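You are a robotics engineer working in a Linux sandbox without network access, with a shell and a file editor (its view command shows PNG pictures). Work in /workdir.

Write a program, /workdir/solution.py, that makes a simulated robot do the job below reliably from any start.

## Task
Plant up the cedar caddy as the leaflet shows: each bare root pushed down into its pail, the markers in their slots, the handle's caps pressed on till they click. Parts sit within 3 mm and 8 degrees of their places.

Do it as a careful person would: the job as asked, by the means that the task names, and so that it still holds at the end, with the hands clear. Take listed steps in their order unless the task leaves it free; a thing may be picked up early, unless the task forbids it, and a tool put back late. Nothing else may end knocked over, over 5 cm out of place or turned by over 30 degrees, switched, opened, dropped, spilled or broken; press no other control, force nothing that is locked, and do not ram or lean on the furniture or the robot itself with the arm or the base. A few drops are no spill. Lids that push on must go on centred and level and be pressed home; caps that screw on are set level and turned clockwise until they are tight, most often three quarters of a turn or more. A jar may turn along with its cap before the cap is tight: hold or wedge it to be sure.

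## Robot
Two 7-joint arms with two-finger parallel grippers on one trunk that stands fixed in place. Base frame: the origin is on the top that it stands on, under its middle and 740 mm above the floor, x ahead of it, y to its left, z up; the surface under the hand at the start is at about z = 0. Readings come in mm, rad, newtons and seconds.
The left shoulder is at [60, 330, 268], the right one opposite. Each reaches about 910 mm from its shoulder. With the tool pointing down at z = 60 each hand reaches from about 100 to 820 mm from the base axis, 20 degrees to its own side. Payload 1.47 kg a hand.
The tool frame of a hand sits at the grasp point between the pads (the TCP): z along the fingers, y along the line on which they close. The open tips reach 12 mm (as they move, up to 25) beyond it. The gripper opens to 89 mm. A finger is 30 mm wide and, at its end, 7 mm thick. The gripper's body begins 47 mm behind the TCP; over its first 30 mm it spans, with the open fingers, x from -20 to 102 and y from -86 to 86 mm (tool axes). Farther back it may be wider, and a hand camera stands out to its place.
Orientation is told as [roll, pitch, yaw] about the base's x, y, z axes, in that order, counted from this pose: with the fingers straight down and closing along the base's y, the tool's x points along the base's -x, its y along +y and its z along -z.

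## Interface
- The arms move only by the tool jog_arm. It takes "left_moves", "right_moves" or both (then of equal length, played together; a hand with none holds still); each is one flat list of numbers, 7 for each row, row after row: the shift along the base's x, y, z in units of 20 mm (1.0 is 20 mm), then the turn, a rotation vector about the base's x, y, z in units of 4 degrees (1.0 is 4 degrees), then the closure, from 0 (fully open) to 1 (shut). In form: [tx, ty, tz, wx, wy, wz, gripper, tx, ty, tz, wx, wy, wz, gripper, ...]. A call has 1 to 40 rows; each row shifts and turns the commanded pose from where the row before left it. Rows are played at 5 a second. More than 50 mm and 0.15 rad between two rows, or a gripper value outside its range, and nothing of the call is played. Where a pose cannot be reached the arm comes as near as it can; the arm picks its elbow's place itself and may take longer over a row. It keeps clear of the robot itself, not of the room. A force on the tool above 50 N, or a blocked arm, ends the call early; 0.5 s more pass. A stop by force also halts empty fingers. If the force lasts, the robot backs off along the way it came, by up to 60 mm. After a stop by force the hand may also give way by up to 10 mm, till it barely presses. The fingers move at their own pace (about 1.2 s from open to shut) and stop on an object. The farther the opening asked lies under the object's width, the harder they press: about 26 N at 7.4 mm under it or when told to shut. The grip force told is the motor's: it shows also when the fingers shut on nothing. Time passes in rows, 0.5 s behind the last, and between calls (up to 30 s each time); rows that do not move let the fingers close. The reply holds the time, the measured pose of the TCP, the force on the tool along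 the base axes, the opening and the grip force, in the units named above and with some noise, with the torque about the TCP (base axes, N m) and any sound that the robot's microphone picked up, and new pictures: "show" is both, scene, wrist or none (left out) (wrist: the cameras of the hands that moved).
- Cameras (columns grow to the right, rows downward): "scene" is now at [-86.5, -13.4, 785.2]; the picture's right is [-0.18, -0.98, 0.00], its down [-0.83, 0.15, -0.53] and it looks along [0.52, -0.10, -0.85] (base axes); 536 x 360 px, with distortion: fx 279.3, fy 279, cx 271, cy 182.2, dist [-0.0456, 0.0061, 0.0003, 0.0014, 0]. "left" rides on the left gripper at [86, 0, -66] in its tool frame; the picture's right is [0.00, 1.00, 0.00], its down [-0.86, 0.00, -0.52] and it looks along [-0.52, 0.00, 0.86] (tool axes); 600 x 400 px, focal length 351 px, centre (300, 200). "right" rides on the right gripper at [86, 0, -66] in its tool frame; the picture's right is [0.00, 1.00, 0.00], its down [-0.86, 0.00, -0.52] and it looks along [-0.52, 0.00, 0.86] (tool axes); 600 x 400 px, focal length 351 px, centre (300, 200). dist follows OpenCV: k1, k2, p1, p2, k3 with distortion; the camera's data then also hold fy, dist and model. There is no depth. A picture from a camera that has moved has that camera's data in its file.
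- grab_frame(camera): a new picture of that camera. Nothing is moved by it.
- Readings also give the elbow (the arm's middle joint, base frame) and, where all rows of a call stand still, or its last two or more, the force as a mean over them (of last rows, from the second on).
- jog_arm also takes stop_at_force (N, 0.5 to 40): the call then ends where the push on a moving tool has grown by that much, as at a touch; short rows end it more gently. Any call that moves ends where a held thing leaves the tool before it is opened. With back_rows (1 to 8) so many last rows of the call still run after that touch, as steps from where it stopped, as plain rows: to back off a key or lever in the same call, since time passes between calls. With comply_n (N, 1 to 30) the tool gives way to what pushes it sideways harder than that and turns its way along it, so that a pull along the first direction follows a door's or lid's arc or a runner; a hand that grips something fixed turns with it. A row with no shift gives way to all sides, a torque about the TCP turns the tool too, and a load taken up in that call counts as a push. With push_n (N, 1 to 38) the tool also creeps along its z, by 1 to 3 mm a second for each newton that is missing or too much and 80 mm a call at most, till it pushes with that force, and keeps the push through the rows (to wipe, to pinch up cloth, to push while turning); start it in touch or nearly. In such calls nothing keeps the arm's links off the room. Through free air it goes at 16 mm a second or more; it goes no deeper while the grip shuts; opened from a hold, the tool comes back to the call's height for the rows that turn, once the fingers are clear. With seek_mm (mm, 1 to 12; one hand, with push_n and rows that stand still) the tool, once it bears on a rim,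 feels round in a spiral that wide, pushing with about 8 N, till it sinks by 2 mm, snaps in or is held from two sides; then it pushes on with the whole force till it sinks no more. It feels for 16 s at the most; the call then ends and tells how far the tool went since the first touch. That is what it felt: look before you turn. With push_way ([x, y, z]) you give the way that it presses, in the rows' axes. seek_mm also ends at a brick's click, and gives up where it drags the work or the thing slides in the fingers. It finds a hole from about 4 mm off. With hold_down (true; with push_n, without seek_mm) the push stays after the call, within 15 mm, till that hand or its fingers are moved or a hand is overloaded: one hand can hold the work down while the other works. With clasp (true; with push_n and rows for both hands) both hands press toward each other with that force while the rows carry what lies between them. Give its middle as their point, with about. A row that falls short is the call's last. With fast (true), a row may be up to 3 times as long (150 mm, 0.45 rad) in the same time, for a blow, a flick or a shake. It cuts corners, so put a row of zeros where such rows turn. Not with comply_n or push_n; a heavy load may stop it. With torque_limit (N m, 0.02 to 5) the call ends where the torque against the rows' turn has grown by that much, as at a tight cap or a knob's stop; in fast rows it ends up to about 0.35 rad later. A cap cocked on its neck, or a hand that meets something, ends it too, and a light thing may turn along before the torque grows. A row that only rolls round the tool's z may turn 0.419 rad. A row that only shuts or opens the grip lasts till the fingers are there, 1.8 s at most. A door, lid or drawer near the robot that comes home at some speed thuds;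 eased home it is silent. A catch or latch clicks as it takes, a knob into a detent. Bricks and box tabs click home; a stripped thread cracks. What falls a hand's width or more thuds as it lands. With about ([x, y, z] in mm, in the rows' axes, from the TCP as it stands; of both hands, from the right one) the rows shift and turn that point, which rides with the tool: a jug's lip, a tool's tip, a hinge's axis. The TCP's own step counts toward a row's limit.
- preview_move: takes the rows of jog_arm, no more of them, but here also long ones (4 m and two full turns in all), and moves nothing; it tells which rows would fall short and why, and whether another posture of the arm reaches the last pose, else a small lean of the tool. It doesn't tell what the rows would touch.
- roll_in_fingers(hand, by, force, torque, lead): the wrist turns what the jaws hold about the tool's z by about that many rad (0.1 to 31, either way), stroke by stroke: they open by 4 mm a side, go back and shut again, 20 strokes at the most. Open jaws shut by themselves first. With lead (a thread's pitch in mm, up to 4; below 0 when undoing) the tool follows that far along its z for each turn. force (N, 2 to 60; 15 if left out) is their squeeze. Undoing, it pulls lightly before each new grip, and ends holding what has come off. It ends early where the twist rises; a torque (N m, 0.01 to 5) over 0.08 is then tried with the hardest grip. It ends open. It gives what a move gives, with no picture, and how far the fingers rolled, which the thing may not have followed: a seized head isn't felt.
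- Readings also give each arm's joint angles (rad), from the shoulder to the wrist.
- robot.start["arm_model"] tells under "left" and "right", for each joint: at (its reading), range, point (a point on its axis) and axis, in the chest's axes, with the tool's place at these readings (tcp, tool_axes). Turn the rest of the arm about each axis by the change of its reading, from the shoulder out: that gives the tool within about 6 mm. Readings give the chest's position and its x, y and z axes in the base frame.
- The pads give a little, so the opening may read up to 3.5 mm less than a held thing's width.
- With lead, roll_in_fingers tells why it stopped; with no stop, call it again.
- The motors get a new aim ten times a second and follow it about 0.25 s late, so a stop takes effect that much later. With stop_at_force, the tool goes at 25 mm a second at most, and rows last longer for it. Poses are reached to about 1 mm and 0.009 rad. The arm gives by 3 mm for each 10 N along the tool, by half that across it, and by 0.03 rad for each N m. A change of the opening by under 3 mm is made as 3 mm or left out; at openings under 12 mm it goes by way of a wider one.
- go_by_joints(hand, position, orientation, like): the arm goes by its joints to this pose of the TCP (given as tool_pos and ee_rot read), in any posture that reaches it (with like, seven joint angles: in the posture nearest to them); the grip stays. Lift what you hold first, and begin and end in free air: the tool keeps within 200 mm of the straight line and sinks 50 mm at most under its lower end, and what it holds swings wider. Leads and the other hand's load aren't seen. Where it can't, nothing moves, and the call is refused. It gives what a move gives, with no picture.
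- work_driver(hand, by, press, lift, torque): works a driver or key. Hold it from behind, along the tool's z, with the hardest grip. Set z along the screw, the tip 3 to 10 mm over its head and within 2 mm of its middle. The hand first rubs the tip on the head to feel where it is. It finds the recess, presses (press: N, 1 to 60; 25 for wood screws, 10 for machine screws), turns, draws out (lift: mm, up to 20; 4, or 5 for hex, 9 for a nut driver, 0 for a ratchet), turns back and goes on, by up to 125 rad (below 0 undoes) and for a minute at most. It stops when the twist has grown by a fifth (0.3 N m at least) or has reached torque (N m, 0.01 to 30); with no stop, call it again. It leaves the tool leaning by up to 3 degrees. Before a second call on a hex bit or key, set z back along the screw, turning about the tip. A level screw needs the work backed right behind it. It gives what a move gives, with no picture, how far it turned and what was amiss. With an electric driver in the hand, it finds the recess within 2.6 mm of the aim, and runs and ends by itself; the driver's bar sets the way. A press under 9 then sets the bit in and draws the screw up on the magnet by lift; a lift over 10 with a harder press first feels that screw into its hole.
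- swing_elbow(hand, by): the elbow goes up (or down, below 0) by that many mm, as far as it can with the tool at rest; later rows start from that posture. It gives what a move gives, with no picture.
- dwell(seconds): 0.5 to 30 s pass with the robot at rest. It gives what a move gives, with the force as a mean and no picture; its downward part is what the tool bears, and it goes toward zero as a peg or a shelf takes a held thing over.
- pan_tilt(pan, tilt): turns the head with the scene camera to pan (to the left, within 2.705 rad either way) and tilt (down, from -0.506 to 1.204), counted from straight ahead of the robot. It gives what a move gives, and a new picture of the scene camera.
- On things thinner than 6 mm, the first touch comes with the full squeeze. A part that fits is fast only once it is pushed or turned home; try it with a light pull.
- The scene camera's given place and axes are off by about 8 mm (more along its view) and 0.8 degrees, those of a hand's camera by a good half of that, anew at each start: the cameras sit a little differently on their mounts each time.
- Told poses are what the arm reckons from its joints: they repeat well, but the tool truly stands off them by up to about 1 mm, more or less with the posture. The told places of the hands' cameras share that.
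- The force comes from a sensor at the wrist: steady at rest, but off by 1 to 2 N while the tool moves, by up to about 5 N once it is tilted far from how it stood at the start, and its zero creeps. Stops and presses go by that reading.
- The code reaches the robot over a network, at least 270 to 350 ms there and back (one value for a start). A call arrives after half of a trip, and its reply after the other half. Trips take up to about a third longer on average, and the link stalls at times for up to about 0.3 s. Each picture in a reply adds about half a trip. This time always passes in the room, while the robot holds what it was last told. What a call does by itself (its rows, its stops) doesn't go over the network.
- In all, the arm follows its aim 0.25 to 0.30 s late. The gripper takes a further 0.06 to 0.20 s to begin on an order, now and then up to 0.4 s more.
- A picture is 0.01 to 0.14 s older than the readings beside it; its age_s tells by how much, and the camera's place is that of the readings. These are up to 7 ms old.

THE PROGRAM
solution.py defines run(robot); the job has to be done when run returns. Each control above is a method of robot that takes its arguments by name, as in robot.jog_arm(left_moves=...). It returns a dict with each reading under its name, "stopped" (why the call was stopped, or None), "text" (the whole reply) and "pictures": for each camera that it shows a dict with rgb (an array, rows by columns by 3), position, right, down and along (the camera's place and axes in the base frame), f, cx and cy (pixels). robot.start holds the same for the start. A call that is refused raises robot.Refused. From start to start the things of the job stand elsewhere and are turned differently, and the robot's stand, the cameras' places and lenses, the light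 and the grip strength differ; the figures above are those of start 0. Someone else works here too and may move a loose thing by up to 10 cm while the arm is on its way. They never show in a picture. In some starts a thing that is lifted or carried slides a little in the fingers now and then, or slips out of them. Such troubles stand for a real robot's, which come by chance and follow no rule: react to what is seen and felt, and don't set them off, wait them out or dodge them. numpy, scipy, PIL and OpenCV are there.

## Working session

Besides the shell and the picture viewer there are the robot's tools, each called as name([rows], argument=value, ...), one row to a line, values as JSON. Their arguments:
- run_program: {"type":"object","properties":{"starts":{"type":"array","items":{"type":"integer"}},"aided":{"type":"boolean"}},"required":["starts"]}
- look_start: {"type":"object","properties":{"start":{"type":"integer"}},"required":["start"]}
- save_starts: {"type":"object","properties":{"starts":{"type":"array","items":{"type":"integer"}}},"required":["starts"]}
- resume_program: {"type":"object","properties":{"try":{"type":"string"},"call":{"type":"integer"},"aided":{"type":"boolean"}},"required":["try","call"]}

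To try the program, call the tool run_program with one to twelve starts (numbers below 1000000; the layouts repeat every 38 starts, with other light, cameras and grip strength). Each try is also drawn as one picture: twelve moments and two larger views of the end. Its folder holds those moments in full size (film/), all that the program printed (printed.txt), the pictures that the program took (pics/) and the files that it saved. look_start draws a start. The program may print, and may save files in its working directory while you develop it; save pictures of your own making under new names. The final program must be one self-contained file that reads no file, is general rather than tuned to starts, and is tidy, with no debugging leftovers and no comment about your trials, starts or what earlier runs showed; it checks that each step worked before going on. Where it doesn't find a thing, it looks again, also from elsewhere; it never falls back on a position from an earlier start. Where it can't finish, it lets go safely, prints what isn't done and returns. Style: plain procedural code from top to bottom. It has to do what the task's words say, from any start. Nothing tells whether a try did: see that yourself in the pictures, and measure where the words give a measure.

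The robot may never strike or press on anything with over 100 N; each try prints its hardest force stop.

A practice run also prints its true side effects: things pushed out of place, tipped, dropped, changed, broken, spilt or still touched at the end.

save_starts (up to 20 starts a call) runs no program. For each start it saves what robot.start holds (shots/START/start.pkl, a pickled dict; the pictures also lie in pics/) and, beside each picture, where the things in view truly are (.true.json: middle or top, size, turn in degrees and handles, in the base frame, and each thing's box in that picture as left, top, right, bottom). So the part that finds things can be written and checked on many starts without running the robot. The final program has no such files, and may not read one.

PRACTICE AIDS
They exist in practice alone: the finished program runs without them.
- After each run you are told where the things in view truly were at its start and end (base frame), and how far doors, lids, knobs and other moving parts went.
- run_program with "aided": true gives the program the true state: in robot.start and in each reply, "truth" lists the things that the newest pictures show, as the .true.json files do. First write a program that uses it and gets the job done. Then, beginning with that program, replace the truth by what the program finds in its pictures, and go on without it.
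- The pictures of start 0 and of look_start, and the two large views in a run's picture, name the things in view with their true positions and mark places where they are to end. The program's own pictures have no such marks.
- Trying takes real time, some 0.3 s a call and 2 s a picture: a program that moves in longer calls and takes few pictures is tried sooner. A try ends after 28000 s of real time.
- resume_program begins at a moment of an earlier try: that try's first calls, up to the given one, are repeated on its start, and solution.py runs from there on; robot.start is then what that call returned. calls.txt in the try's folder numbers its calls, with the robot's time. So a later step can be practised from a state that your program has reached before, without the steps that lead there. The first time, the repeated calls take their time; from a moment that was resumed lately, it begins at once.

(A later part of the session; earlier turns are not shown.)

```bash
cd /workdir && cat src/h_pails.py src/i_rosettes.py src/l_caps.py
```

```text
# ---------------------------------------------------------------- step 1: the pails

def pail_place(colour):
    return on_caddy((PAIL_X, PLACES_Y[PAILS.index(colour)], SOIL_Z))


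def plan_pail(hand, pail):
    """A grip by the rim with room both where the pail stands and at its hole; a fallen one is taken aslant, or as it can be."""
    seat, columns, tilt, options = pail_place(pail["colour"]), obstacles(pail["at"], pail), angle(pail["axis"], UP), []
    if tilt < 45:
        for lean in (0, 12, -12, 22, -22):
            grip = leaning_grip(lean, 18 - 0.27 * abs(lean), 54, 68, beyond=7.5, cost=abs(lean) / 10)
            options += paired(tool_poses(hand, grip, pail["at"], pail["axis"], columns),
                              tool_poses(hand, grip, seat, UP, obstacles(seat, pail), way=UP))
        return options
    if tilt < 135:
        grips = [leaning_grip(side * lean, 10, 54, 66, beyond=7.5, cost=30 * (lean > 56)) for lean in (44, 34, 50, 70, 84) for side in (1, -1)]
        grips += [dict(leaning_grip(90, 0, 50, 64, cost=40 + abs(across)), axis=np.array([0.0, side, 0]), point=np.array([across, 17.5 * side, 15]))
                  for side in (1, -1) for across in (0, 8, -8)]
    else:
        grips = [leaning_grip(lean, 10, 48, 66, beyond=-25, cost=30 * (lean == 180)) for lean in (135, -135, 180)]
    turns = (0, 10, -10, 20, -20) if tilt < 135 else range(0, 360, 20)
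    return [option for grip in grips for option in tool_poses(hand, grip, pail["at"], pail["axis"], columns, turns)]


def lower_pail(hand, grip, colour):
    """Lets the held pail down into its hole; False if it would not go in."""
    seat = pail_place(colour)
    place = first_reachable(hand, tool_poses(hand, grip, seat, UP, obstacles(seat), way=UP))
    if not place or not travel(hand, place["p"] + 60 * UP, place["R"]) or not holding(hand, 40):
        return False
    p, R = place["p"], place["R"]
    error = settle(hand, p + 38 * UP, R, grip["point"], 0.7)
    lower(hand, state["aim"][hand][0] + error - 37 * UP, R, 4)
    DEBUG(hand, "pail down", pose(hand)[0] - p, place["room"], grip["point"], grip["axis"])
    if pose(hand)[0][2] - p[2] < 9:
        let_go(hand, 68)
        return True
    play(hand, [(p + 60 * UP, R)])
    return False


def is_seated(hand, colour):
    """Only an upright pail sinks deep enough for the hole in its soil to be at its place."""
    pics = [view_from(hand, pail_place(colour) + (30, aside, 240), 180, 20) for aside in (-70, 70)]
    follow_caddy(pics)
    hole = find_mark(pics, pail_place(colour), (4.5,), 9)
    DEBUG(hand, "seated", hole is not None and hole - pail_place(colour))
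    return hole is not None and np.linalg.norm(hole[:2] - pail_place(colour)[:2]) < 3 and hole[2] < SOIL_Z + 4


def seat_pails():
    for _ in range(40):
        if not still_wanted("pail", PAILS):
            return
        pail = next_thing("pail")
        hand, pick = choose_grip(pail, plan_pail)
        if not pick or not reach_for(hand, pick, pail):
            continue
        set_gap(hand, pick["grip"]["shut"] - 6)
        shift(hand, 70 * UP, step=20)
        grip, colour, lowered = pick["grip"], pail["colour"], False
        for attempt in range(3):
            if (attempt or pail["axis"][2] < 0.7) and holding(hand, 40) and angle(grip["axis"], -UP) < 56:
                grip = measure_held(hand, grip, PAIL) or grip
            if not holding(hand, 40) or angle(grip["axis"], -UP) > 30:
                break
            lowered = lower_pail(hand, grip, colour)
            if lowered:
                break
        if not lowered and holding(hand, 40):
            set_aside(hand, grip, pail)
        elif is_seated(hand, colour):
            forget(pail)
            state["placed"].append(dict(pail, at=pail_place(colour), axis=UP))
    raise GiveUp("the pails could not all be seated")


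# ---------------------------------------------------------------- step 2: the rosettes

PLANTED_Z = 76.7


def soil_hole(colour):
    return pail_place(PAILS[ROSETTES.index(colour)])


def crown_span(rosette, closing):
    """The crown's width along a line of closing, and the middle of that width."""
    along = (rosette["leaves"] - rosette["at"]) @ closing
    low, high = min(along.min(), -14.5), max(along.max(), 14.5)
    return high - low + 1.5, rosette["at"] + closing * (low + high) / 2


def planting_poses(hand, grip, colour, without=None):
    """Poses with the root ten millimetres deep in its pail."""
    hole = soil_hole(colour)
    return tool_poses(hand, grip, hole + (CROWN - 10) * UP, UP, obstacles(hole, without), way=UP)


def plan_rosette(hand, rosette):
    """A standing crown is taken where it is narrow; a lying one aslant, so that the hand can set it upright, or else from above."""
    axis, columns, options = rosette["axis"], obstacles(rosette["at"], rosette), []
    if axis[2] > 0.9:
        lines = [direction(azimuth, 90) for azimuth in range(0, 180, 10)]
        widths = np.array([crown_span(rosette, line)[0] for line in lines])
        costs = 0.4 * (widths - widths.min()) + 1.5 * (widths - np.minimum(np.roll(widths, 1), np.roll(widths, -1))).clip(0)
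        holds = [(0, 9, 0, 0), (15, 8, 0, 1), (-15, 8, 0, 1), (30, 7, 0, 3), (0, 9, 7, 9), (0, 9, -7, 9)]
    else:
        lines = [rotation(np.radians(roll) * axis) @ unit(np.cross(UP, axis)) for roll in (0, 10, -10, 20, -20)]
        costs = [0, 1, 1, 3, 3]
        holds = [(side * lean, depth, side * across, cost + 4 * (side < 0)) for side in (1, -1) for lean, depth, across, cost in
                 ((44, 7, 0, 3), (44, 5.5, 0, 4.5), (35, 6, -3, 0), (52, 7, 2, 12), (26, 5, -5, 0),
                  (69, 7, 0, 40), (69, 7, 8, 42), (69, 7, -8, 42), (58, 7, 8, 42), (85, 7, -6, 43), (85, 7, 6, 43))]
    if axis[2] < -0.2:
        lines, costs = [rotation(np.radians(roll) * axis) @ lines[0] for roll in range(0, 180, 15)], [0] * 12
        holds = [(side * lean, depth, side * across, lean / 2) for side in (1, -1) for lean in (85, 110, 135, 155, 180) for depth in (7, 5) for across in (0, -8, 8)]
    for lean, depth, across, cost in holds:
        places = planting_poses(hand, leaning_grip(lean, depth, 35, 46, across=across), rosette["colour"], rosette)
        for line, more in zip(lines, costs):
            width, middle = crown_span(rosette, line)
            for spare in (14, 7):
                grip = leaning_grip(lean, depth, width - 2, width + spare, across=across, cost=cost + more + 3 * (spare < 10))
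                picks = tool_poses(hand, grip, middle, axis, columns, (0, 180), closing=line)
                options += picks if abs(lean) > 56 else paired(picks, places)
    return options


def grip_gently(hand, gap):
    """Tries ever narrower openings, and lets the leaves spring back between them, till they press back a little."""
    narrowest = max(gap - 17, 3)
    while gap > narrowest:
        set_gap(hand, gap + 4.5)
        set_gap(hand, gap)
        pressure = squeeze(hand)
        DEBUG(hand, "  squeeze", gap, pressure)
        if pressure > 1.4:
            return True
        gap -= np.clip((1.9 - pressure) / 0.8, 0.6, 1.6)
    return False


def lift_rosette(hand, rosette):
    """Straight up, unless the root lies under the edge of the stand or the caddy."""
    tip = caddy_local(rosette["at"] - CROWN * rosette["axis"])
    for x, y, half_x, half_y, *_ in (STAND, DECK):
        under = np.array([half_x, half_y]) + 6 - np.abs(tip[:2] - (x, y))
        if rosette["axis"][2] < 0.9 and tip[2] < 25 and under.min() > 0:
            side = under.argmin()
            shift(hand, 3 * UP + caddy_axes()[:, side] * np.sign((tip[:2] - (x, y))[side]) * (under[side] + 3), step=4)
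    shift(hand, 70 * UP, step=10)


def find_soil_hole(pics, near):
    """By the hole itself where that agrees with the outline of its pail, else by the outline; None if neither shows."""
    if not pics:
        return None
    mark, (fit, _, clear) = find_mark(pics, near, (4.5,), 7), fit_shape(pics, PAIL, near, UP, 1.5, 1)
    DEBUG("right", " soil", mark is not None and mark - near, fit - near, clear)
    if mark is not None and (clear < 0.5 or np.linalg.norm((mark - fit)[:2]) < 1.5):
        return mark
    return np.array([*fit[:2], near[2]]) if clear >= 0.5 else None


def insert_root(hand, grip, colour, place):
    """Feeds the root into the hole in the soil and lets go; False if it missed or has moved in the fingers."""
    before = take_picture(hand)
    p, R, hole = place["p"], place["R"], soil_hole(colour)
    found = find_soil_hole(side_views(hand, p + 10 * UP, R, grip, hole, CROWN), hole)
    DEBUG(hand, "hole", found is not None and found - hole, "room", place["room"], "yaw", np.degrees(reading(hand, "ee_rot")))
    if found is None or not holding(hand, 20):
        return False
    p, points, columns = p + found - hole, grip_points(grip) @ R.T, obstacles(hole)
    deepest = max(down for down in range(10) if down == 0 or clearance(place["p"] - down * UP + points, columns) > 1.5)
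    for across, aside in ((0, 0), (1.6, 0), (-1.6, 0), (0, 1.6), (0, -1.6)):
        if slid(hand, before, grip) > 3.5:
            DEBUG(hand, " slid")
            break
        top = p + 14 * UP + across * unit(R[:, 0] * (1, 1, 0)) + aside * unit(R[:, 1] * (1, 1, 0))
        error = settle(hand, top, R, grip["point"] - CROWN * grip["axis"])
        load = push_down(hand, p[2] + 3, 0.8, 1.5)
        DEBUG(hand, " poke", error, pose(hand)[0] - p, load, slid(hand, before, grip))
        if not holding(hand, 20) or (pose(hand)[0][2] < p[2] + 5 and (reading(hand, "finger_force") > 4 or slid(hand, before, grip) < 12)):
            if holding(hand, 20):
                load = push_down(hand, p[2] - deepest, 2.0, 1.5)
            DEBUG(hand, " in", deepest, pose(hand)[0] - p, load, state["heard"][-20:])
            let_go(hand, grip["open"])
            return True
        play(hand, [(top + 6 * UP, R)], step=5)
    shift(hand, 40 * UP, step=10)
    return False


def stands_in_pail(hand, colour):
    place = soil_hole(colour) * (1, 1, 0) + PLANTED_Z * UP
    pics = [view_from(hand, place + (30, aside, 230), 180, 20) for aside in (-80, 80)]
    follow_caddy(pics)
    middle = nearest_blobs(pics, colour, place + 5 * UP, 200)[1]
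    DEBUG(hand, "in pail", middle is not None and middle - place, tell(colour + " rosette"))
    return middle is not None and np.linalg.norm(middle[:2] - place[:2]) < 9 and -6 < middle[2] - place[2] < 26


def press_root_home(hand, colour, heard):
    """Presses on the crown till the root is heard to take, or the crown is down; False if it does not stand in its pail."""
    top = soil_hole(colour) * (1, 1, 0) + 85.5 * UP
    for _ in range(3):
        if not stands_in_pail(hand, colour):
            return False
        if "snap" in state["heard"][heard:] or press_on(hand, top, None, 14, 8, 1.0) < top[2] + 1.5 or "snap" in state["heard"][heard:]:
            return True
    raise GiveUp(f"the {colour} rosette does not go down into its pail")


def in_own_pail(rosette):
    return rosette["axis"][2] > 0.9 and np.linalg.norm((rosette["at"] - soil_hole(rosette["colour"]))[:2]) < 9


def note_planted(rosette):
    forget(rosette)
    state["placed"].append(dict(rosette, at=soil_hole(rosette["colour"]) * (1, 1, 0) + PLANTED_Z * UP, axis=UP))


def plant_rosettes():
    for _ in range(40):
        wanted = still_wanted("rosette", ROSETTES)
        if not wanted:
            return
        rosette = min((next_thing("rosette", colour) for colour in wanted), key=lambda thing: (thing.get("hemmed in", 0), thing["axis"][2] < 0.9))
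        colour, stood = rosette["colour"], rosette["axis"][2] > 0.9
        hand, pick = choose_grip(rosette, plan_rosette)
        if in_own_pail(rosette) and any(rosette is thing for thing in state["things"]) and press_root_home(hand, colour, len(state["heard"])):
            note_planted(rosette)
            continue
        if not pick or (stood and rosette["axis"][2] < 0.9 and len(wanted) > 1) or not reach_for(hand, pick, rosette, 4):
            continue
        if not grip_gently(hand, pick["grip"]["shut"] + 4.5):
            DEBUG(hand, "no grip")
            let_go(hand, pick["grip"]["open"], pick["back"])
            continue
        lift_rosette(hand, rosette)
        gap, heard, inserted = reading(hand, "finger_gap"), len(state["heard"]), False
        grip = dict(pick["grip"], shut=gap, open=gap + 9)
        for _ in range(3):
            if inserted or not holding(hand, 20) or angle(grip["axis"], -UP) > 56:
                break
            measured = measure_held(hand, grip, ROOT, CROWN)
            if measured:
                grip, place = measured, first_reachable(hand, planting_poses(hand, measured, colour))
                if not place:
                    break
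                inserted = insert_root(hand, grip, colour, place)
        if inserted and press_root_home(hand, colour, heard):
            note_planted(rosette)
        elif not inserted and holding(hand, 20):
            set_aside(hand, grip, rosette)
    raise GiveUp("the rosettes could not all be planted")


# ---------------------------------------------------------------- step 5: the caps

def plan_cap(hand, cap):
    """A standing cap is taken from above where the arm can; else, and where it lies, with the corner of the pads."""
    tilt, columns, options = angle(cap["axis"], UP), obstacles(cap["at"], cap), []
    turns = range(0, 360, 15) if abs(cap["axis"][2]) > 0.8 else (0, 10, -10, 20, -20)
    if tilt < 40:
        for lean, across in ((0, 0), (12, 0), (-12, 0), (0, 9), (0, -9)):
            for wide in (40, 31):
                grip = leaning_grip(lean, 7.5 - 0.25 * abs(lean), 22, wide, across=across, cost=abs(lean) / 6 + abs(across) / 2 + (40 - wide) / 4)
                options += tool_poses(hand, grip, cap["at"], cap["axis"], columns, turns)
    for lean in (25, 38, 50) if tilt < 40 else (tilt - 45, tilt - 35, tilt - 53):
        for side, depth, across, wide in [(side, *hold, wide) for side in (1, -1) for hold in ((6.4, 9.6), (5, 6)) for wide in (38, 30)]:
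            toward = side if tilt < 40 else -side
            grip = leaning_grip(side * lean, depth, 22, wide, 2, toward * across, (12 if tilt < 40 else 25 * (side > 0)) + (38 - wide) / 4)
            options += tool_poses(hand, grip, cap["at"], cap["axis"], columns, turns)
    return options


def set_cap(hand, grip, side):
    """Feeds the held cap onto a peg till it holds there; False if it missed."""
    peg, far = peg_places(side)
    place = first_reachable(hand, tool_poses(hand, grip, peg + 2 * UP, UP, obstacles(peg), way=UP))
    if not place:
        return False
    p, R = place["p"] - 2 * UP, place["R"]
    pics = side_views(hand, p + 10 * UP, R, grip, peg, 11)
    if not pics or not holding(hand, 15):
        return False
    at, _, clear = fit_pose(pics, BAR_ON_PEG, peg - 19 * UP, bar_axes(unit(peg - far), UP), 2, 0.3)
    DEBUG(hand, "peg", at + 19 * UP - peg, clear, place["room"])
    state["pegs"][side] = peg = peg + (at - peg) * (1, 1, 0) * (clear > 0.4)
    p = peg - R @ grip["point"]
    settle(hand, p + 16 * UP, R, grip["point"] - 11 * grip["axis"], 0.5)
    short = seek(hand, p[2], 7, 18, 8)
    DEBUG(hand, "cap on", short, pose(hand)[0] - p, state["heard"][-20:])
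    if short < 7:
        let_go(hand, 36)
        return True
    play(hand, [(pose(hand)[0] + 40 * UP, R)], step=10)
    return False


def cap_height(hand, side):
    """How far the cap stands above its seat on a peg; None if there is none."""
    peg = state["pegs"][side]
    pics = [view_from(hand, peg + (further, aside, 170), 180, 22) for further, aside in ((-20, 70), (70, -70))]
    at, _, clear = fit_shape(pics, CAP, peg + 2 * UP, UP, 2.5, 0.01)
    DEBUG(hand, "cap height", at - peg, clear, tell("wooden cap"))
    return at[2] - peg[2] if clear > 0.5 and np.linalg.norm(at[:2] - peg[:2]) < 6 else None


def press_caps():
    state["pegs"], bare = {side: peg_places(side)[0] for side in (1, -1)}, [1, -1]
    for _ in range(30):
        if not bare:
            return
        cap = next_thing("cap")
        hand, pick = choose_grip(cap, plan_cap)
        if not pick or not reach_for(hand, pick, cap, 4):
            continue
        set_gap(hand, 0, still=6)
        play(hand, [(pose(hand)[0] + far * pick["back"], pick["R"]) for far in (5, 20, 70)], step=15)
        grip, heard, on = pick["grip"], len(state["heard"]), False
        side = max(bare) if hand == "left" else min(bare)
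        for attempt in range(3):
            if attempt and holding(hand, 15):
                grip = measure_held(hand, grip, CAP) or grip
            if not holding(hand, 15) or angle(grip["axis"], -UP) > 20:
                break
            on = set_cap(hand, grip, side)
            if on:
                break
        if not on and holding(hand, 15):
            set_aside(hand, grip, cap)
        elif on or cap_height(hand, side) is not None:
            for _ in range(3):
                if "snap" not in state["heard"][heard:]:
                    press_on(hand, state["pegs"][side] + 11 * UP, None, 9, 42, 1.0)
            height = cap_height(hand, side)
            if height is not None and height > 3 and "snap" not in state["heard"][heard:]:
                raise GiveUp("a cap does not click home")
            if height is not None:
                forget(cap)
                bare.remove(side)
                state["placed"].append(dict(cap, at=state["pegs"][side], axis=UP))
    raise GiveUp("the caps could not both be pressed on")
```

```bash
cd /workdir && cat src/k_bar.py
```

```text
# ---------------------------------------------------------------- step 4: the handle bar

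BAR_Z = 140.0


def bar_axes(outward, up):
    return upright_axes(up, np.cross(up, outward))


def fit_bar(pics, ends):
    """Fits the bar's outline, beginning at a hole that is seen well from two sides."""
    holes, fits = [find_mark(pics, end, (4.5,), 18) for end in ends], []
    sure = all(hole is not None for hole in holes) and abs(np.linalg.norm(holes[0] - holes[1]) - 300) < 5
    for hole, far in [holes] if sure else zip(holes, ends[::-1]):
        if hole is not None:
            outward = unit(hole - far)
            for up in (rotation(np.radians(roll) * outward) @ unit(np.cross(np.cross(outward, UP), outward)) for roll in (0, 16, -16, 32, -32)):
                fits.append(fit_pose(pics, BAR, hole - 7 * up, bar_axes(outward, up), 0.5, np.array([6, 0.15, 0.15] if sure else [6, 2, 1.5]), 10, 120))
    at, axes, clear = max(fits, key=lambda fit: fit[2], default=(None, None, 0))
    if clear > 0.6:
        ends = at + [(0, 0, 7), (-300, 0, 7)] @ axes.T
        return {"ends": ends, "at": ends.mean(0), "axis": axes[:, 2], "clear": clear}
    return None


def measure_bar(hand, bar):
    """Measures the bar closely; follows it if it has been moved. False if it is not there."""
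    state["thorough"] = bar.get("thorough", False)
    for _ in range(3):
        pics = [close_view(hand, end, further, aside) for end in bar["ends"] for further, aside in ((0, 0.3), (70, -0.3))]
        fit = fit_bar(pics, bar["ends"])
        if fit:
            bar.update(fit)
            add_neighbours(pics, bar, 200)
            return True
        seen = sight_bar(pics)
        if not seen:
            break
        bar.update(seen)
    return False


def peg_places(side):
    """The tops of both pegs, first the one at that side."""
    return on_caddy(PEG_TOPS[::side])


def swings_free(hand, pick, place, reaches):
    """Whether the bar's ends, so far along the tool's x, stay off the robot while the hand turns from one pose to the other."""
    a, b = polar(hand, pick["p"], pick["R"]), polar(hand, place["p"], place["R"])
    way = [unpolar(hand, q) for q in np.linspace(a, b, 25)]
    gaps = [np.linalg.norm([(p + far * R[:, 0])[:2] - column for p, R in way], axis=1) for column in (MAST, *SHOULDER.values()) for far in reaches]
    return abs(a[3] - b[3]) < 2.8 and all(gap.min() > min(gap[0] - 1, 85) for gap in gaps)


def lay_bar(hand, grip, bar):
    """Lays the held bar along the caddy's near side, or else where it was, to be taken anew; the grip's point is the middle of its top."""
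    p, R = pose(hand)
    options, reaches = [], grip["point"][0] + np.array([-150, 150])
    for x, y in product((-115, -100, -130, -85, -145, -78, -153), (0, 40, -40, 80, -80)):
        middle = on_caddy((x, y, 34))
        columns = obstacles(middle, bar, 300)
        if clearance(on_caddy(box((x - 13, x + 13), (y - 165, y + 165), (20, 34), 8)), columns) > 1.5:
            options += [dict(place, middle=middle, cost=place["cost"] + abs(x + 115) / 5 + abs(y) / 20 + 50 * (not swings_free(hand, {"p": p, "R": R}, place, reaches)))
                        for place in tool_poses(hand, grip, middle, UP, columns, (0, 180), UP, caddy_axes()[:, 0])]
    place = first_reachable(hand, options, 12, 25)
    if not place or not travel(hand, place["p"] + 30 * UP, place["R"]):
        put_back(hand)
        return
    lower(hand, place["p"] - 12 * UP, place["R"], 2.5)
    let_go(hand, 44)
    DEBUG(hand, "bar laid", place["middle"], place["cost"])
    bar.update(at=place["middle"], ends=place["middle"] + np.outer((150, -150), caddy_axes()[:, 1]), axis=UP)


def plan_bar(hand, bar):
    """A grip near one end, with the hand's camera over the hole there."""
    options = []
    for end, far in (bar["ends"], bar["ends"][::-1]):
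        axes = bar_axes(unit(end - far), bar["axis"])
        for side in (side for side in (1, -1) if side * axes[:, 0] @ caddy_axes()[:, 1] > -0.5):
            pegs = peg_places(side)
            for along, depth, wide in [(along, depth, wide) for along in (60, 75, 100, 130) for depth in (3.5, 1) for wide in (40, 32)]:
                grip = dict(leaning_grip(0, depth, 22, wide, across=along, cost=(along - 60) / 8 + (3.5 - depth) + (40 - wide) / 4), side=side)
                picks = tool_poses(hand, grip, end - 7 * bar["axis"], bar["axis"], obstacles(end - along * axes[:, 0], bar), (0,), None, -axes[:, 1])
                places = tool_poses(hand, grip, pegs[0] - 19 * UP, UP, obstacles(pegs[0], bar), (0,), UP, np.cross(pegs[0] - pegs[1], UP))
                if picks and places and swings_free(hand, picks[0], places[0], [along - 300]):
                    options += paired(picks, places)
    return options


def bar_in_hand(hand, at, axes, asides=(0,)):
    """The nearer hole's middle and the bar's axes, in the tool's axes; seen against the ground at these places to the side."""
    (p, R), pics = state["aim"][hand], []
    for aside in asides:
        play(hand, [(p + aside * caddy_axes()[:, 0], R)], still=2)
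        pics.append(in_tool(take_picture(hand), hand))
    fits = [fit_pose(pics, BAR, at, tilted(axes, (0, pitch, 0)), np.array([2.5 * (at[0] < 80), 0.4, 1.5]), np.array([0, 2, 0.3])) for pitch in (0, 6, -6)]
    fit = max(fits, key=lambda fit: fit[2] + 0.03 * (angle(fit[1][:, 0], axes[:, 0]) < 2))
    DEBUG(hand, "bar in hand", fit[0], np.degrees(rotvec(axes.T @ fit[1])), [fit[2] for fit in fits])
    return fit[:2] if fit[2] > 0.4 else (at, axes)


def bar_pose(held, ends):
    """The tool's pose that has the middles of both holes at these places."""
    outward = unit(ends[0] - ends[1])
    R = bar_axes(outward, unit(np.cross(np.cross(outward, UP), outward))) @ held[1].T
    return ends[0] - R @ held[0], R


def sink_bar(hand, held, ends, lowest, most):
    """Lowers the ends step by step to these heights while each gives way to its peg; False if one stays blocked."""
    def loads():
        p, R = pose(hand)
        return force(hand), reading(hand, "ft_torque") - np.cross(R @ held[0] / 1000, force(hand))

    play(hand, [bar_pose(held, ends)], step=8, still=3)
    zero, waited = loads(), 0
    while waited < 5 and holding(hand, 15):
        total, moment = np.subtract(loads(), zero)
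        far = np.cross(unit(ends[0] - ends[1]), moment) / 0.3
        load = np.array([total - far, far])
        high, free = ends[:, 2] > lowest, load[:, 2] < most
        if not high.any() and free.all():
            return True
        ends[:, :2] += np.clip(load[:, :2] * [[0.3], [1.0]], -0.6, 0.6)
        ends[:, 2] -= high * free * (1.0 if free.all() or lowest[0] > BAR_Z + 10 else 0.0)
        waited = 0 if (high & free).any() and (free.all() or lowest[0] > BAR_Z + 10) else waited + 1
        play(hand, [bar_pose(held, ends)], still=3)
    DEBUG(hand, " blocked", ends[:, 2], load)
    return False


def thread_bar(hand, grip, held, again):
    """Puts the nearer hole on its peg, then the farther one, and lets the bar down; False if it would not go."""
    pegs = peg_places(grip["side"])
    p, R = bar_pose(held, pegs + 7 * UP)
    pics = side_views(hand, p + (held[0][0] - 45) * R[:, 0], R, grip, pegs[0], 7)
    if not pics:
        return False
    if again:
        follow_caddy(pics)
        pegs = peg_places(grip["side"])
    top, _, clear = fit_shape(pics[:2], PEG, pegs[0], UP, 2, 0.01)
    DEBUG(hand, "peg", top - pegs[0], clear)
    above = pegs + (top - pegs[0]) * (clear > 0.4) * (1, 1, 0) + [[0, 0, 11], [0, 0, 20]]
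    along, across = unit(pegs[0] - pegs[1]), caddy_axes()[:, 0]
    for x, y in ((0, 0), (2.3, 0), (-2.3, 0), (0, 2.3), (0, -2.3), (2.3, 2.3), (-2.3, -2.3), (2.3, -2.3), (-2.3, 2.3)):
        ends = above + x * across + y * along
        settle(hand, *bar_pose(held, ends), held[0], 0.5)
        ends += state["aim"][hand][0] - bar_pose(held, ends)[0]
        if sink_bar(hand, held, ends, pegs[:, 2] + (1, 12), (2.5, 0.6)):
            break
        shift(hand, 8 * UP, step=4)
    else:
        return False
    DEBUG(hand, "near end in", x, y, ends - pegs)
    start = ends.copy()
    for x in (0, 2.5, -2.5, 5, -5, 7.5, -7.5):
        ends = start + np.outer((0, x), across)
        if sink_bar(hand, held, ends, pegs[:, 2] + (1, -1), (2.5, 0.6)):
            break
        play(hand, [bar_pose(held, np.c_[ends[:, :2], start[:, 2]])], still=1)
    else:
        return False
    DEBUG(hand, "far end in", x, ends - pegs)
    sink_bar(hand, held, ends, np.full(2, BAR_Z - 3), (5.0, 0.9))
    DEBUG(hand, "bar down", ends - pegs, pose(hand)[0] + pose(hand)[1] @ held[0] - pegs[0])
    return (pose(hand)[0] + pose(hand)[1] @ held[0])[2] < BAR_Z + 6


def bar_heights(hand):
    """How far each end of the bar lies above its seat; None where it is not on its peg."""
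    heights = []
    for side in (1, -1):
        peg, far = peg_places(side)
        pics = [view_from(hand, peg + (further, aside - 20 * side, 170), 180, 22) for further, aside in ((-30, 50), (70, -50))]
        fits = [fit_pose(pics, BAR_ON_PEG, peg * (1, 1, 0) + z * UP, bar_axes(unit(peg - far), UP), 1.5, 0.5) for z in BAR_Z + np.array([0, 5, 10])]
        at, _, clear = max(fits, key=lambda fit: fit[2])
        DEBUG(hand, "bar end", at - peg, clear, tell("handle bar"))
        heights.append(at[2] - BAR_Z if clear > 0.45 and np.linalg.norm(at[:2] - peg[:2]) < 6 else None)
    return heights


def is_on_pegs(hand):
    """Whether the bar lies on both posts; an end that has stuck on its peg is pressed down."""
    for _ in range(3):
        heights = bar_heights(hand)
        if None in heights or max(heights) < 2.5:
            return None not in heights
        peg, far = peg_places(1 if heights[0] > heights[1] else -1)
        press_on(hand, peg + 32 * unit(far - peg) - 12 * UP, None, max(heights), 12, 1.0)
    return max(heights) < 6


def fit_handle():
    threaded = False
    for _ in range(16):
        bar = next_thing("bar")
        hand, pick = choose_grip(bar, plan_bar)
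        if not pick or not reach_for(hand, pick, bar, 4):
            continue
        set_gap(hand, 0, still=6)
        play(hand, [(pose(hand)[0] + up * UP, pick["R"]) for up in (5, 20, 80)], step=12)
        grip, down = pick["grip"], False
        held = grip["point"], np.diag([1.0, -1.0, -1.0])
        for _ in range(3):
            if down or not travel(hand, *bar_pose(held, peg_places(grip["side"]) + 60 * UP)) or not holding(hand, 15):
                break
            held = bar_in_hand(hand, *held, (-70, -35, 0))
            down = thread_bar(hand, grip, held, threaded) and angle(bar_in_hand(hand, *held)[1][:, 0], held[1][:, 0]) < 2.5
            threaded = True
            if not down:
                state["aim"][hand] = pose(hand)
                shift(hand, 45 * UP, step=5)
        if down:
            let_go(hand, 40)
        if not down and holding(hand, 15):
            lay_bar(hand, dict(grip, point=held[0] + held[1] @ (-150, 0, 7), axis=held[1][:, 2]), bar)
        elif is_on_pegs(hand):
            forget(bar)
            state["placed"].append(dict(bar, at=on_caddy((PAIL_X, 0, BAR_Z)), ends=peg_places(1) - 12 * UP, axis=UP))
            return
    raise GiveUp("the handle bar does not go on its pegs")
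```

```bash
cd /workdir && cat src/c_see.py && sed -n '1,/def fit_marker/p' src/e_fit.py && tail -n 30 src/e_fit.py && head -c 900 runs/054_start72/calls.txt; grep -c . runs/054_start72/calls.txt; grep -i -m3 "thud\|left the tool" runs/054_start72/calls.txt | cut -c1-300; ls runs/054_start72
```

```text
# ---------------------------------------------------------------- pictures

def prepare(hand, taken, gap):
    """A picture with its camera's data, and a mask of what the fingers leave free."""
    axes = Rotation.from_matrix(np.array([taken["right"], taken["down"], taken["along"]]).T).as_matrix()
    rgb = taken["rgb"].astype(np.float32)
    free = np.ones(rgb.shape[:2], np.uint8)
    middle = np.array([taken["cx"], taken["cy"]]) - 0.5
    in_tool = np.array([[0, 1, 0], [-CAMERA_ALONG[2], 0, CAMERA_ALONG[0]], CAMERA_ALONG])
    for side in (-1, 1):
        corners = np.array([[x, side * (gap / 2 + y), z] for x in (-18, 18)
                            for y, z in ((-3, tip_reach(gap) + 3), (12, tip_reach(gap) + 3), (-3, -35), (30, -35))])
        seen = (corners - CAMERA_AT) @ in_tool.T
        cv2.fillConvexPoly(free, cv2.convexHull((seen[:, :2] / seen[:, 2:] * taken["f"] + middle).astype(np.int32)), 0)
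    return {"hand": hand, "rgb": rgb, "free": free, "at": np.array(taken["position"], float), "axes": axes,
            "f": taken["f"], "middle": middle}


def take_picture(hand):
    pic = prepare(hand, state["robot"].grab_frame(camera=hand)["pictures"][hand], reading(hand, "finger_gap"))
    p, R = pose(other(hand))
    return dict(pic, other=p - 60 * R[:, 2])


def view_from(hand, place, yaw, pitch):
    """A picture with the hand's camera at this place, or as near to it as the arm gets."""
    R = facing(yaw, pitch)
    p = within_reach(hand, np.asarray(place, float) - R @ CAMERA_AT, R)
    if wound(hand) or (not travel(hand, p, R, height=200, still=2) and np.linalg.norm(pose(hand)[0] - p) > 60):
        park(hand)
        travel(hand, p, R, height=200, still=2)
    return take_picture(hand)


def camera(pic, fix=None):
    """Place, axes and focal length of the picture's camera, with its mounting error taken out."""
    fix = state["fix"][pic["hand"]] if fix is None else fix
    return pic["at"] + pic["axes"] @ fix[:3], pic["axes"] @ rotation(np.radians(fix[3:6])), pic["f"] * (1 + fix[6] / 100)


def project(pic, points, fix=None):
    at, axes, f = camera(pic, fix)
    seen = (np.asarray(points, float) - at) @ axes
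    return seen[..., :2] / np.maximum(seen[..., 2:], 1.0) * f + pic["middle"]


def rays(pic, pixels):
    at, axes, f = camera(pic)
    flat = (np.asarray(pixels, float) - pic["middle"]) / f
    way = np.concatenate([flat, np.ones(flat.shape[:-1] + (1,))], -1) @ axes.T
    return at, way / np.linalg.norm(way, axis=-1, keepdims=True)


def at_height(pic, pixels, z):
    at, way = rays(pic, pixels)
    return at + way * (z - at[2]) / np.minimum(way[..., 2:], -0.01)


def sample(image, pixels, border=cv2.BORDER_REPLICATE):
    flat = np.asarray(pixels, np.float32).reshape(-1, pixels.shape[-2], 2)
    values = cv2.remap(image, flat, None, cv2.INTER_LINEAR, borderMode=border)
    return values.reshape(pixels.shape[:-1] + image.shape[2:])


def visible(pic, points):
    return sample(pic["free"], project(pic, np.atleast_2d(points)), cv2.BORDER_CONSTANT) > 0


def plane_grid(centre, half, step, axes=np.eye(3)):
    """Points of a square patch round the centre; rows run along the first axis, columns along the second."""
    ticks = np.arange(-round(half / step), round(half / step) + 1) * step
    return centre + ticks[:, None, None] * axes[:, 0] + ticks[None, :, None] * axes[:, 1]


def triangulate(pics, pixels):
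    """The point nearest to the rays through these pixels, and by how far they miss it."""
    lines = [rays(pic, pixel) for pic, pixel in zip(pics, pixels)]
    across = [np.eye(3) - np.outer(way, way) for _, way in lines]
    point = np.linalg.lstsq(sum(across), sum(a @ at for a, (at, _) in zip(across, lines)), rcond=None)[0]
    return point, max(np.linalg.norm(a @ (point - at)) for a, (at, _) in zip(across, lines))


def outflow(patch, step, blur=0.4, softness=0.08):
    """Summed over a shape, this tells how much of its outline is an edge that is darker inside."""
    smooth = ndimage.gaussian_filter(patch, blur / step)
    slope = np.array(np.gradient(smooth, step)) / (ndimage.gaussian_filter(patch, 5 * blur / step) + 8)
    slope /= np.hypot(np.hypot(*slope), softness)
    return ((np.gradient(slope[0], step, axis=0) + np.gradient(slope[1], step, axis=1)) * step ** 2).astype(np.float32)


def stencil(shape, step):
    """A disc (radius,) or an oblong (half length, half width), weighted by the length of its outline."""
    x, y, _ = np.abs(plane_grid(np.zeros(3), max(shape) + step, step)).transpose(2, 0, 1)
    if len(shape) == 1:
        inside, outline = shape[0] - np.hypot(x, y), 2 * np.pi * shape[0]
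    else:
        inside, outline = np.minimum(shape[0] - x, shape[1] - y), 4 * sum(shape)
    return (np.clip(inside / step + 0.5, 0, 1) / outline).astype(np.float32)


def locate(pic, centre, shape, reach, axes=np.eye(3), darker=1):
    """Finds a flat shape near where it is expected; gives its place in its own plane and how clear it is."""
    step = 0.25 if max(shape) + reach < 20 else 0.5
    grid = plane_grid(centre, max(shape) + reach + 2, step, axes)
    patch = sample(pic["rgb"], project(pic, grid)) @ np.float32([0.5, 0.35, 0.15])
    flow = darker * outflow(patch, step, softness=0.2) * visible(pic, grid)
    score = cv2.filter2D(flow, -1, stencil(shape, step), borderType=cv2.BORDER_CONSTANT)
    score[np.linalg.norm(grid - centre, axis=2) > reach] = -1
    best = np.unravel_index(score.argmax(), score.shape)
    weight = np.maximum(score - 0.9 * score[best], 0) * (np.linalg.norm(grid - grid[best], axis=2) < 1.5) + 1e-12
    place = np.tensordot(weight, grid, 2) / weight.sum()
    around = plane_grid(place, max(shape) + 1, max(shape) + 1, axes)
    return place, float(score[best]) * visible(pic, around).all()


def find_mark(pics, near, shape, reach, axes=np.eye(3)):
    """The place of a dark flat shape from two or more pictures, or None."""
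    found = [(pic, *locate(pic, near, shape, reach, axes)) for pic in pics]
    found = [(pic, project(pic, place)) for pic, place, score in found if score > 0.55]
    if len(found) < 2:
        return None
    point, miss = triangulate(*zip(*found))
    return point if miss < 1.2 else None


# ---------------------------------------------------------------- the caddy

def caddy_axes(frame=None):
    return rotation((state["caddy"] if frame is None else frame)[2] * UP)


def on_caddy(points, frame=None):
    frame = state["caddy"] if frame is None else frame
    return np.asarray(points, float) @ caddy_axes(frame).T + [frame[0], frame[1], 0.0]


def caddy_local(points):
    return (np.asarray(points, float) - on_caddy(np.zeros(3))) @ caddy_axes()


def over_deck(points, margin=0.0):
    return (np.abs(caddy_local(points)[..., :2]) < np.add((50, 158), margin)).all(-1)


def ground(points):
    """The height of the deck, the stand, the board or the bare table under these points."""
    local = caddy_local(points)
    on_stand = (np.abs(local[..., :2] - STAND[:2]) < STAND[2:4]).all(-1) & (local[..., 2] > 38)
    return np.select([over_deck(points) & (local[..., 2] > 30), on_stand], [DECK_Z, STAND[5]], MAT_Z * (np.abs(local[..., :2]) < BOARD[2:4]).all(-1))


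def search_caddy(pic):
    """The row of four round holes with its slots: gives x, y and turn of the caddy, or None."""
    step, best = 1.5, (0.3, None)
    centre = at_height(pic, pic["middle"], DECK_Z)
    grid = plane_grid(centre, 420, step)
    flow = outflow(sample(pic["rgb"], project(pic, grid))[..., 0], step, 1.2, 0.04) * visible(pic, grid)
    holes = cv2.filter2D(flow, -1, stencil((24.5,), step))
    slots = ndimage.maximum_filter(cv2.filter2D(flow, -1, stencil((2.0, 6.0), step)), 3)
    for turn in np.radians(np.arange(-30, 30.1, 1.5)):
        total = 0
        for score, x in ((holes, PAIL_X), (slots, SLOT_X)):
            spots = np.round(on_caddy([[x, y, 0] for y in PLACES_Y], (0, 0, turn)) / step).astype(int)
            total = total + np.sort([np.roll(score, -spot[:2], (0, 1)) for spot in spots], 0)[:3].mean(0) / 2
        if total.max() > best[0]:
            best = total.max(), np.array([*grid[np.unravel_index(total.argmax(), total.shape)][:2], turn])
    return best[1]


def landmarks(pics, reach, holes=True):
    """The slots and open holes that the pictures show, as (picture, place on the caddy, pixel)."""
    marks = [((SLOT_X, y, DECK_Z), (2.0, 6.0)) for y in PLACES_Y] + [(hole, (5.0,)) for hole in STAND_HOLES]
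    marks += [((PAIL_X, y, DECK_Z), (24.5,)) for y in PLACES_Y if holes]
    found = []
    for pic in pics:
        for place, shape in marks:
            if visible(pic, on_caddy(place)).all():
                point, score = locate(pic, on_caddy(place), shape, reach, caddy_axes())
                if score > 0.6:
                    found.append((pic, np.array(place), project(pic, point), score))
    return found


def calibrate(hand, pics):
    """Fits the caddy's place and the camera's mounting error to views from several sides."""
    spread = np.array([5, 5, 9, 0.5, 0.5, 0.5, 0.5])
    for reach, least in ((24, 10), (9, 15), (4, 20), (3, 20)):
        found = landmarks(pics, reach)
        if len(found) < least:
            return False

        def misses(x):
            return np.concatenate([project(pic, on_caddy(place, x[:3]), x[3:]) - pixel for pic, place, pixel, _ in found]
                                  + [0.3 * x[3:] / spread])

        fit = least_squares(misses, np.r_[state["caddy"], state["fix"][hand]], loss="soft_l1", f_scale=0.4)
        state["caddy"], state["fix"][hand] = fit.x[:3], fit.x[3:]
    return np.median(np.abs(fit.fun)) < 0.7


def follow_caddy(pics):
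    """The board may slide: sets its place anew from the slots and holes that these pictures show."""
    found = landmarks(pics, 4)
    if len(found) >= 4:
        def misses(frame):
            return np.concatenate([project(pic, on_caddy(place, frame)) - pixel for pic, place, pixel, _ in found]
                                  + [(frame - state["caddy"]) * (0.1, 0.1, 100)])

        state["caddy"] = least_squares(misses, state["caddy"], loss="soft_l1", f_scale=0.4).x


# ---------------------------------------------------------------- fitting the parts' shapes

# A turned shape has a profile of (height, radius), a flat one a clockwise polygon (x, y; upright: x, z) and a thickness.
# Circles are (x, height, radius, the side they are seen from).
PAIL = {"profile": [(-42.5, 0), (-42.5, 21.7), (7.5, 27.0), (7.5, 0)], "circles": [(0, 0, 4.6, 1)]}
CAP = {"profile": [(-11, 0), (-11, 11), (5, 11), (8, 9.6), (10, 6.5), (11, 0)], "circles": [(0, -11, 4.1, -1)]}
ROOT = {"profile": [(0, 0), (0, 2.6), (3, 3.2), (11, 3.1), (14, 2.4), (20, 2.4), (20.01, 6.2), (23, 5.7), (25, 4.6)], "circles": []}
PEG = {"profile": [(-27, 0), (-27, 4), (-1, 4), (0, 3.2), (0, 0)], "circles": [(0, 0, 3.2, 1)]}
MARKER = {"polygon": [(-20, 12), (20, 12), (20, -12), (6, -12), (6, -45), (3, -50), (-3, -50), (-6, -45), (-6, -12), (-20, -12)],
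          "thick": 3, "upright": True, "circles": []}
FINGERTIP = {"polygon": [(-15.5, 0), (15.5, 0), (15.5, -14), (-15.5, -14)], "thick": 7, "upright": True, "circles": []}
BAR = {"polygon": [(-312, 11), (12, 11), (12, -11), (-312, -11)], "thick": 14, "circles": [(x, 7, 4.5, 1) for x in (-300, 0)]}
BAR_ON_PEG = {"polygon": [(-70, 11), (12, 11), (12, -11), (-70, -11)], "thick": 14, "profile": [(7, 4), (18, 4), (19, 3.2), (19, 0)],
              "circles": [(0, 19, 3.2, 1)]}
CROWN = 37.2
PROFILES = {"pail": PAIL["profile"], "cap": CAP["profile"], "marker": [(-50, 3), (-12, 20), (12, 20)],
            "rosette": [(-CROWN, 2.6), (-17, 2.6), (-17, 6.2), (-12, 6), (0, 17), (3, 17), (8, 8), (9, 0)]}


def edges(pic):
    """How clearly an edge runs across each pixel, as xx, xy and yy parts: sharp, and spread out."""
    if "edges" not in pic:
        smooth, mean = cv2.GaussianBlur(pic["rgb"], (0, 0), 0.7), cv2.GaussianBlur(pic["rgb"], (0, 0), 1.5) + 12
        mix = np.float32([[0.33, 1.5, 0], [0.33, -1.5, -1.5], [0.33, 0, 1.5]])
        dy, dx = [(slope / mean) @ mix for slope in np.gradient(smooth, axis=(0, 1))]
        parts = np.stack([(dx * dx).sum(2), (dx * dy).sum(2), (dy * dy).sum(2)], 2)
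        parts *= (pic["free"] / (cv2.GaussianBlur(parts[..., 0] + parts[..., 2], (0, 0), 2.0) + 0.04 ** 2))[..., None]
        pic["edges"] = parts, cv2.GaussianBlur(parts, (0, 0), 1.8)
    return pic["edges"]


def outline(pic, shape, at, axes):
    """Short pieces of the shape's outline that this picture shows: their middles in its own axes, and their runs in pixels."""
    eye, around = (pic["at"] - at) @ axes, ring(1.0, count=40)
    lines = [(x, 0, z) + radius * around[np.arange(41) % 40] for x, z, radius, side in shape["circles"] if side * unit(eye - (x, 0, z))[2] > 0.15]
    corners, order = np.array(shape.get("polygon", []), float), [0, 2, 1] if "upright" in shape else [0, 1, 2]
    for a, b in zip(corners, np.roll(corners, -1, 0)):
        top = np.copysign(shape["thick"] / 2, eye[order[2]])
        for z in (top, -top) if (a[1] - b[1], b[0] - a[0]) @ (eye[order[:2]] - a) > 0 else (top,):
            lines.append(np.linspace((*a, z), (*b, z), 2 + int(np.linalg.norm(b - a) / 3))[:, order])
    ends = [np.stack([line[:-1], line[1:]], 1) for line in lines]
    if "profile" in shape:
        corners = np.array(shape["profile"], float)
        profile = np.concatenate([np.linspace(a, b, 1 + int(abs(b[0] - a[0]) / 2.5), False) for a, b in zip(corners, corners[1:])] + [corners[-1:]])
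        nodes = profile[:, :1, None] * UP + profile[:, 1:, None] * around
        beside = np.roll(nodes, -1, 1)
        front = (np.cross(beside[1:] - nodes[:-1], nodes[1:] - beside[:-1]) * (eye - nodes[1:])).sum(2) > 0
        ends += [np.stack([nodes[:-1], nodes[1:]], 2)[front != np.roll(front, 1, 1)], np.stack([nodes, beside], 2)[1:-1][front[1:] != front[:-1]]]
    ends = np.concatenate(ends)
    shown = visible(pic, at + ends.mean(1) @ axes.T) | (np.arange(len(ends)) == 0)
    return ends[shown].mean(1), np.diff(project(pic, at + ends[shown] @ axes.T), axis=1)[:, 0]


def match(pic, shape, at, axes, places, turned, spread=0):
    """For many poses near one pose: the outline's length that lies on edges, and its whole length in view."""
    points, runs = outline(pic, shape, at, axes)
    pixels = project(pic, places[:, None] + points @ turned.transpose(0, 2, 1))
    xx, xy, yy = sample(edges(pic)[spread], pixels, cv2.BORDER_CONSTANT).transpose(2, 0, 1)
    across = xx * runs[:, 1] ** 2 - 2 * xy * runs[:, 0] * runs[:, 1] + yy * runs[:, 0] ** 2
    return np.sqrt(np.maximum(across, 0)).sum(1) / 1.4, np.linalg.norm(runs, axis=1).sum() + 5


def climb(score, start, spread, rounds=12, count=200):
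    """A random search that narrows round its best tries; score(mean, tries, round) rates them all at once."""
    random, mean, cover = np.random.default_rng(1), np.array(start, float), np.diag(np.square(spread))
    for turn in range(rounds):
        tries = np.vstack([mean, random.multivariate_normal(mean, cover, count)])
        values = score(mean, tries, turn)
        best = tries[np.argsort(-values)[:count // 10]]
        cover = 0.3 * cover + 0.7 * (best - (mean + best.mean(0)) / 2).T @ (best - (mean + best.mean(0)) / 2) / len(best)
        mean = best.mean(0)
    return mean, values.max()


def tilted(axes, tilts):
    """These axes, turned about themselves by rotation vectors in degrees."""
    return axes @ rotation(np.radians(tilts))


def fit_pose(pics, shape, at, axes, spread_mm, spread_deg, rounds=12, count=200):
    """Place and axes at which a shape's outline best lies on the edges of all pictures, and how well."""
    def score(mean, tries, turn):
        found = [match(pic, shape, mean[:3], tilted(axes, mean[3:]), tries[:, :3], tilted(axes, tries[:, 3:]), turn < 3) for pic in pics]
        return sum(on_edges for on_edges, _ in found) / sum(length for _, length in found)

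    best, value = climb(score, [*at, 0, 0, 0], [*(spread_mm * np.ones(3)), *(spread_deg * np.ones(3))], rounds, count)
    return best[:3], tilted(axes, best[3:]), value


def fit_shape(pics, shape, at, axis, spread_mm, spread_deg, rounds=12, count=200):
    """The same for a turned shape, which has only one axis that matters."""
    at, axes, value = fit_pose(pics, shape, at, swing(UP, axis), spread_mm, np.array([spread_deg, spread_deg, 0]), rounds, count)
    return at, axes[:, 2], value


def direction(azimuth, tilt):
    azimuth, tilt = np.radians([azimuth, tilt])
    return np.array([np.cos(azimuth) * np.sin(tilt), np.sin(azimuth) * np.sin(tilt), np.cos(tilt)])


def nearest_blobs(pics, colour, at, least):
    """In each picture the patch of this colour that lies nearest to a place, and the middle that they agree on."""
    seen = []
    for pic in pics:
        near = [blob for blob in blobs(pic, colour, at[2]) if blob["area"] > least and np.linalg.norm(blob["at"] - at) < 32]
        if near:
            seen.append((pic, max(near, key=lambda blob: blob["area"])))
    if len(seen) < 2:
        return seen, None
    middle, miss = triangulate([pic for pic, _ in seen], [blob["pixel"] for _, blob in seen])
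    return seen, middle if miss < 7 else None


def pail_tint(pics, hole, axis):
    """The colour of those parts of the inner and outer wall that face a camera and are not overexposed."""
    outward, values = ring(1.0, swing(UP, axis)), []
    for pic in pics:
        facing_camera = outward @ unit(pic["at"] - hole)
        points = np.concatenate([(hole + 4 * axis + 25.6 * outward)[facing_camera < -0.2], hole + 7.5 * axis + 26.2 * outward,
                                 (hole - 6 * axis + 25.5 * outward)[facing_camera > 0.3]])
        pixels = project(pic, points)
        values += list(sample(tints(pic), pixels)[visible(pic, points)[:len(points)] & (sample(pic["rgb"], pixels)[:, :2].min(1) < 235)])
    return np.median(values, 0) if len(values) > 10 else np.zeros(2)


def fit_pail(pics, at):
    """The mouth of the hole in the soil, the pail's axis and its colour."""
    fits = [fit_shape(pics, PAIL, at * (1, 1, 0) + z * UP, UP, 3, 7) for z in ((58.5, 72, 85) if over_deck(at) else (43, 51))]
    if max(fit[2] for fit in fits) < 0.7:
        middle = at * (1, 1, 0) + (ground(at) + 24.5) * UP
        axes = [direction(azimuth, tilt) for azimuth in range(0, 360, 30) for tilt in ((84, 45, 125) if over_deck(at, 25) else (84,))]
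        rough = sorted((fit_shape(pics, PAIL, middle + 17.5 * axis, axis, 4, 8, 7, 100) for axis in axes), key=lambda fit: -fit[2])
        fits += [fit_shape(pics, PAIL, hole, axis, 2, 5) for hole, axis, _ in rough[:3]] + [fit_shape(pics, PAIL, middle - 17 * UP, -UP, 4, 4)]
    hole, axis, clear = fit_shape(pics, PAIL, *max(fits, key=lambda fit: fit[2])[:2], 1, 5)
    seen = pail_tint(pics, hole, axis)
    colour = min(still_wanted("pail", PAILS), key=lambda name: np.linalg.norm(seen - PAIL_TINTS[name]))
    return {"kind": "pail", "colour": colour, "at": hole, "axis": axis, "clear": clear} if clear > 0.55 else None


def fit_cap(pics, at):
    """The cap's middle and its axis, from the bore to the dome."""
    seen, middle = nearest_blobs(pics, "cap", at, 100)
    if middle is None:
        return None
    pics = [pic for pic, _ in seen]
    axes = [UP] + [direction(azimuth, tilt) for azimuth in range(0, 360, 30) for tilt in (35, 90, 125)] + [-UP]
    rough = sorted((fit_shape(pics, CAP, middle, axis, 1, 5, 4, 60) for axis in axes), key=lambda fit: -fit[2])
    fits = [fit_shape(pics, CAP, place, axis, 1, 6) for place, axis, _ in rough[:4]] + [fit_shape(pics, CAP, middle, UP, 1.5, 0.01)]
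    middle, axis, clear = max(fits, key=lambda fit: fit[2] + 0.03 * (fit[1][2] > 0.9999))
    return {"kind": "cap", "colour": "cap", "at": middle, "axis": axis, "clear": clear} if clear > 0.55 else None


def upright_axes(axis, across):
    """Axes with z along a part's axis and y as near as may be to a line across it."""
    x = unit(np.cross(across, axis))
    return np.array([x, np.cross(axis, x), axis]).T


def fit_marker(pics, at):
        under = np.array([ground((tips + far * axes) * (1, 1, 0) + centre[2] * UP) for far in (0, 9)])
        return anyhow(middles, axes) + ((tips[:, 2] - np.clip(tips[:, 2], under[0] + 1.5, under.max(0) + 4.5)) / 6) ** 2

    def best_fit(axes, penalty):
        rough = sorted((fit_root(pics, colour, centre + 1.5 * axis, axis, 1.2, penalty, 4, 80) for axis in axes), key=lambda fit: -fit[2])
        return max((fit_root(pics, colour, *fit[:2], 1.2, penalty) for fit in rough[:3]), key=lambda fit: fit[2])

    in_stand = np.linalg.norm(on_caddy(STAND_HOLES) + 17 * UP - centre, axis=1).min() < 6
    in_pail = np.linalg.norm((on_caddy([(PAIL_X, y, 86) for y in PLACES_Y]) - centre) * (1, 1, 0.5), axis=1).min() < 8
    middle, axis, clear, height = centre, UP, 1.0, centre[2] - ground(centre)
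    if abs(height - CROWN) > 6 or over_deck(centre):
        best = best_fit([direction(azimuth, 69) for azimuth in range(0, 360, 20)], lying)
        if best[2] < 1.1 and -6 < height < 10:
            best = centre + (8.5 - height) * UP, -UP, 1.0
        elif best[2] < 1.1 and not in_stand:
            free = best_fit([direction(azimuth, tilt) for azimuth in range(0, 360, 30) for tilt in (45, 85, 125)], anyhow)
            best = free if free[2] > 1.15 else (*best[:2], 0.0) if over_deck(centre) else best
        DEBUG("right", " lying?", best, in_stand, in_pail)
        if not (in_stand or in_pail) or best[2] > 1.2:
            middle, axis, clear = best
    tip = middle - CROWN * axis
    disc = np.concatenate([plane_grid(tip + h * axis, 27, 0.5, swing(UP, axis)).reshape(-1, 3) for h in (CROWN - 1, CROWN + 1, CROWN + 3)])
    disc = disc[np.linalg.norm(np.cross(disc - tip, axis), axis=1) < (27 if axis[2] > 0.9 else 23)]
    shares = [sample(blob["mask"].astype(np.float32), project(pic, disc[None]))[0] for pic, blob in seen]
    leaves = disc[(np.min if axis[2] > -0.9 else np.max)(shares, 0) > 0.5]
    if clear < 0.85 or len(leaves) < 500:
        return None
    if axis[2] < -0.9:
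        middle = np.array([*leaves.mean(0)[:2], middle[2]])
    return {"kind": "rosette", "colour": colour, "at": middle, "axis": axis, "clear": clear, "leaves": leaves}
1 7.5 s jog_arm
2 15.2 s jog_arm
3 19.8 s jog_arm
4 20.2 s grab_frame
5 24.6 s jog_arm
6 24.9 s grab_frame
7 29.3 s jog_arm
8 29.7 s grab_frame
9 32.9 s jog_arm
10 33.2 s grab_frame
11 41.0 s jog_arm
12 41.3 s grab_frame
13 44.5 s jog_arm
14 44.9 s grab_frame
15 49.7 s jog_arm
16 50.0 s grab_frame
17 53.0 s jog_arm
18 53.4 s grab_frame
19 58.6 s jog_arm
20 58.9 s grab_frame
21 61.7 s jog_arm
22 62.0 s grab_frame
23 64.7 s jog_arm
24 65.0 s grab_frame
25 68.4 s jog_arm
26 68.7 s grab_frame
27 72.9 s jog_arm
28 79.5 s jog_arm
29 79.9 s grab_frame
30 84.3 s jog_arm
31 84.7 s grab_frame
32 87.9 s jog_arm
33 88.2 s grab_frame
34 96.1 s jog_arm
35 96.4 s grab_frame
36 99.6 s jog_arm
37 99.9 s grab_frame
38 107.0 s jog_arm
39 107.3 s grab_frame
40 110.4 s jog_arm
41 110.8 s grab_frame
42 117.5 s jog_arm
43 117.9 s grab_frame
44 120.7 s jog_arm
45 121.0 s grab_frame
46 125.3 s jog_arm
47 125.6 s635
calls.txt
cp_lay_markers.pkl
cp_look_round.pkl
cp_set_markers.pkl
debug.txt
film
film.png
pics
pics.pkl
printed.txt
solution.py
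```

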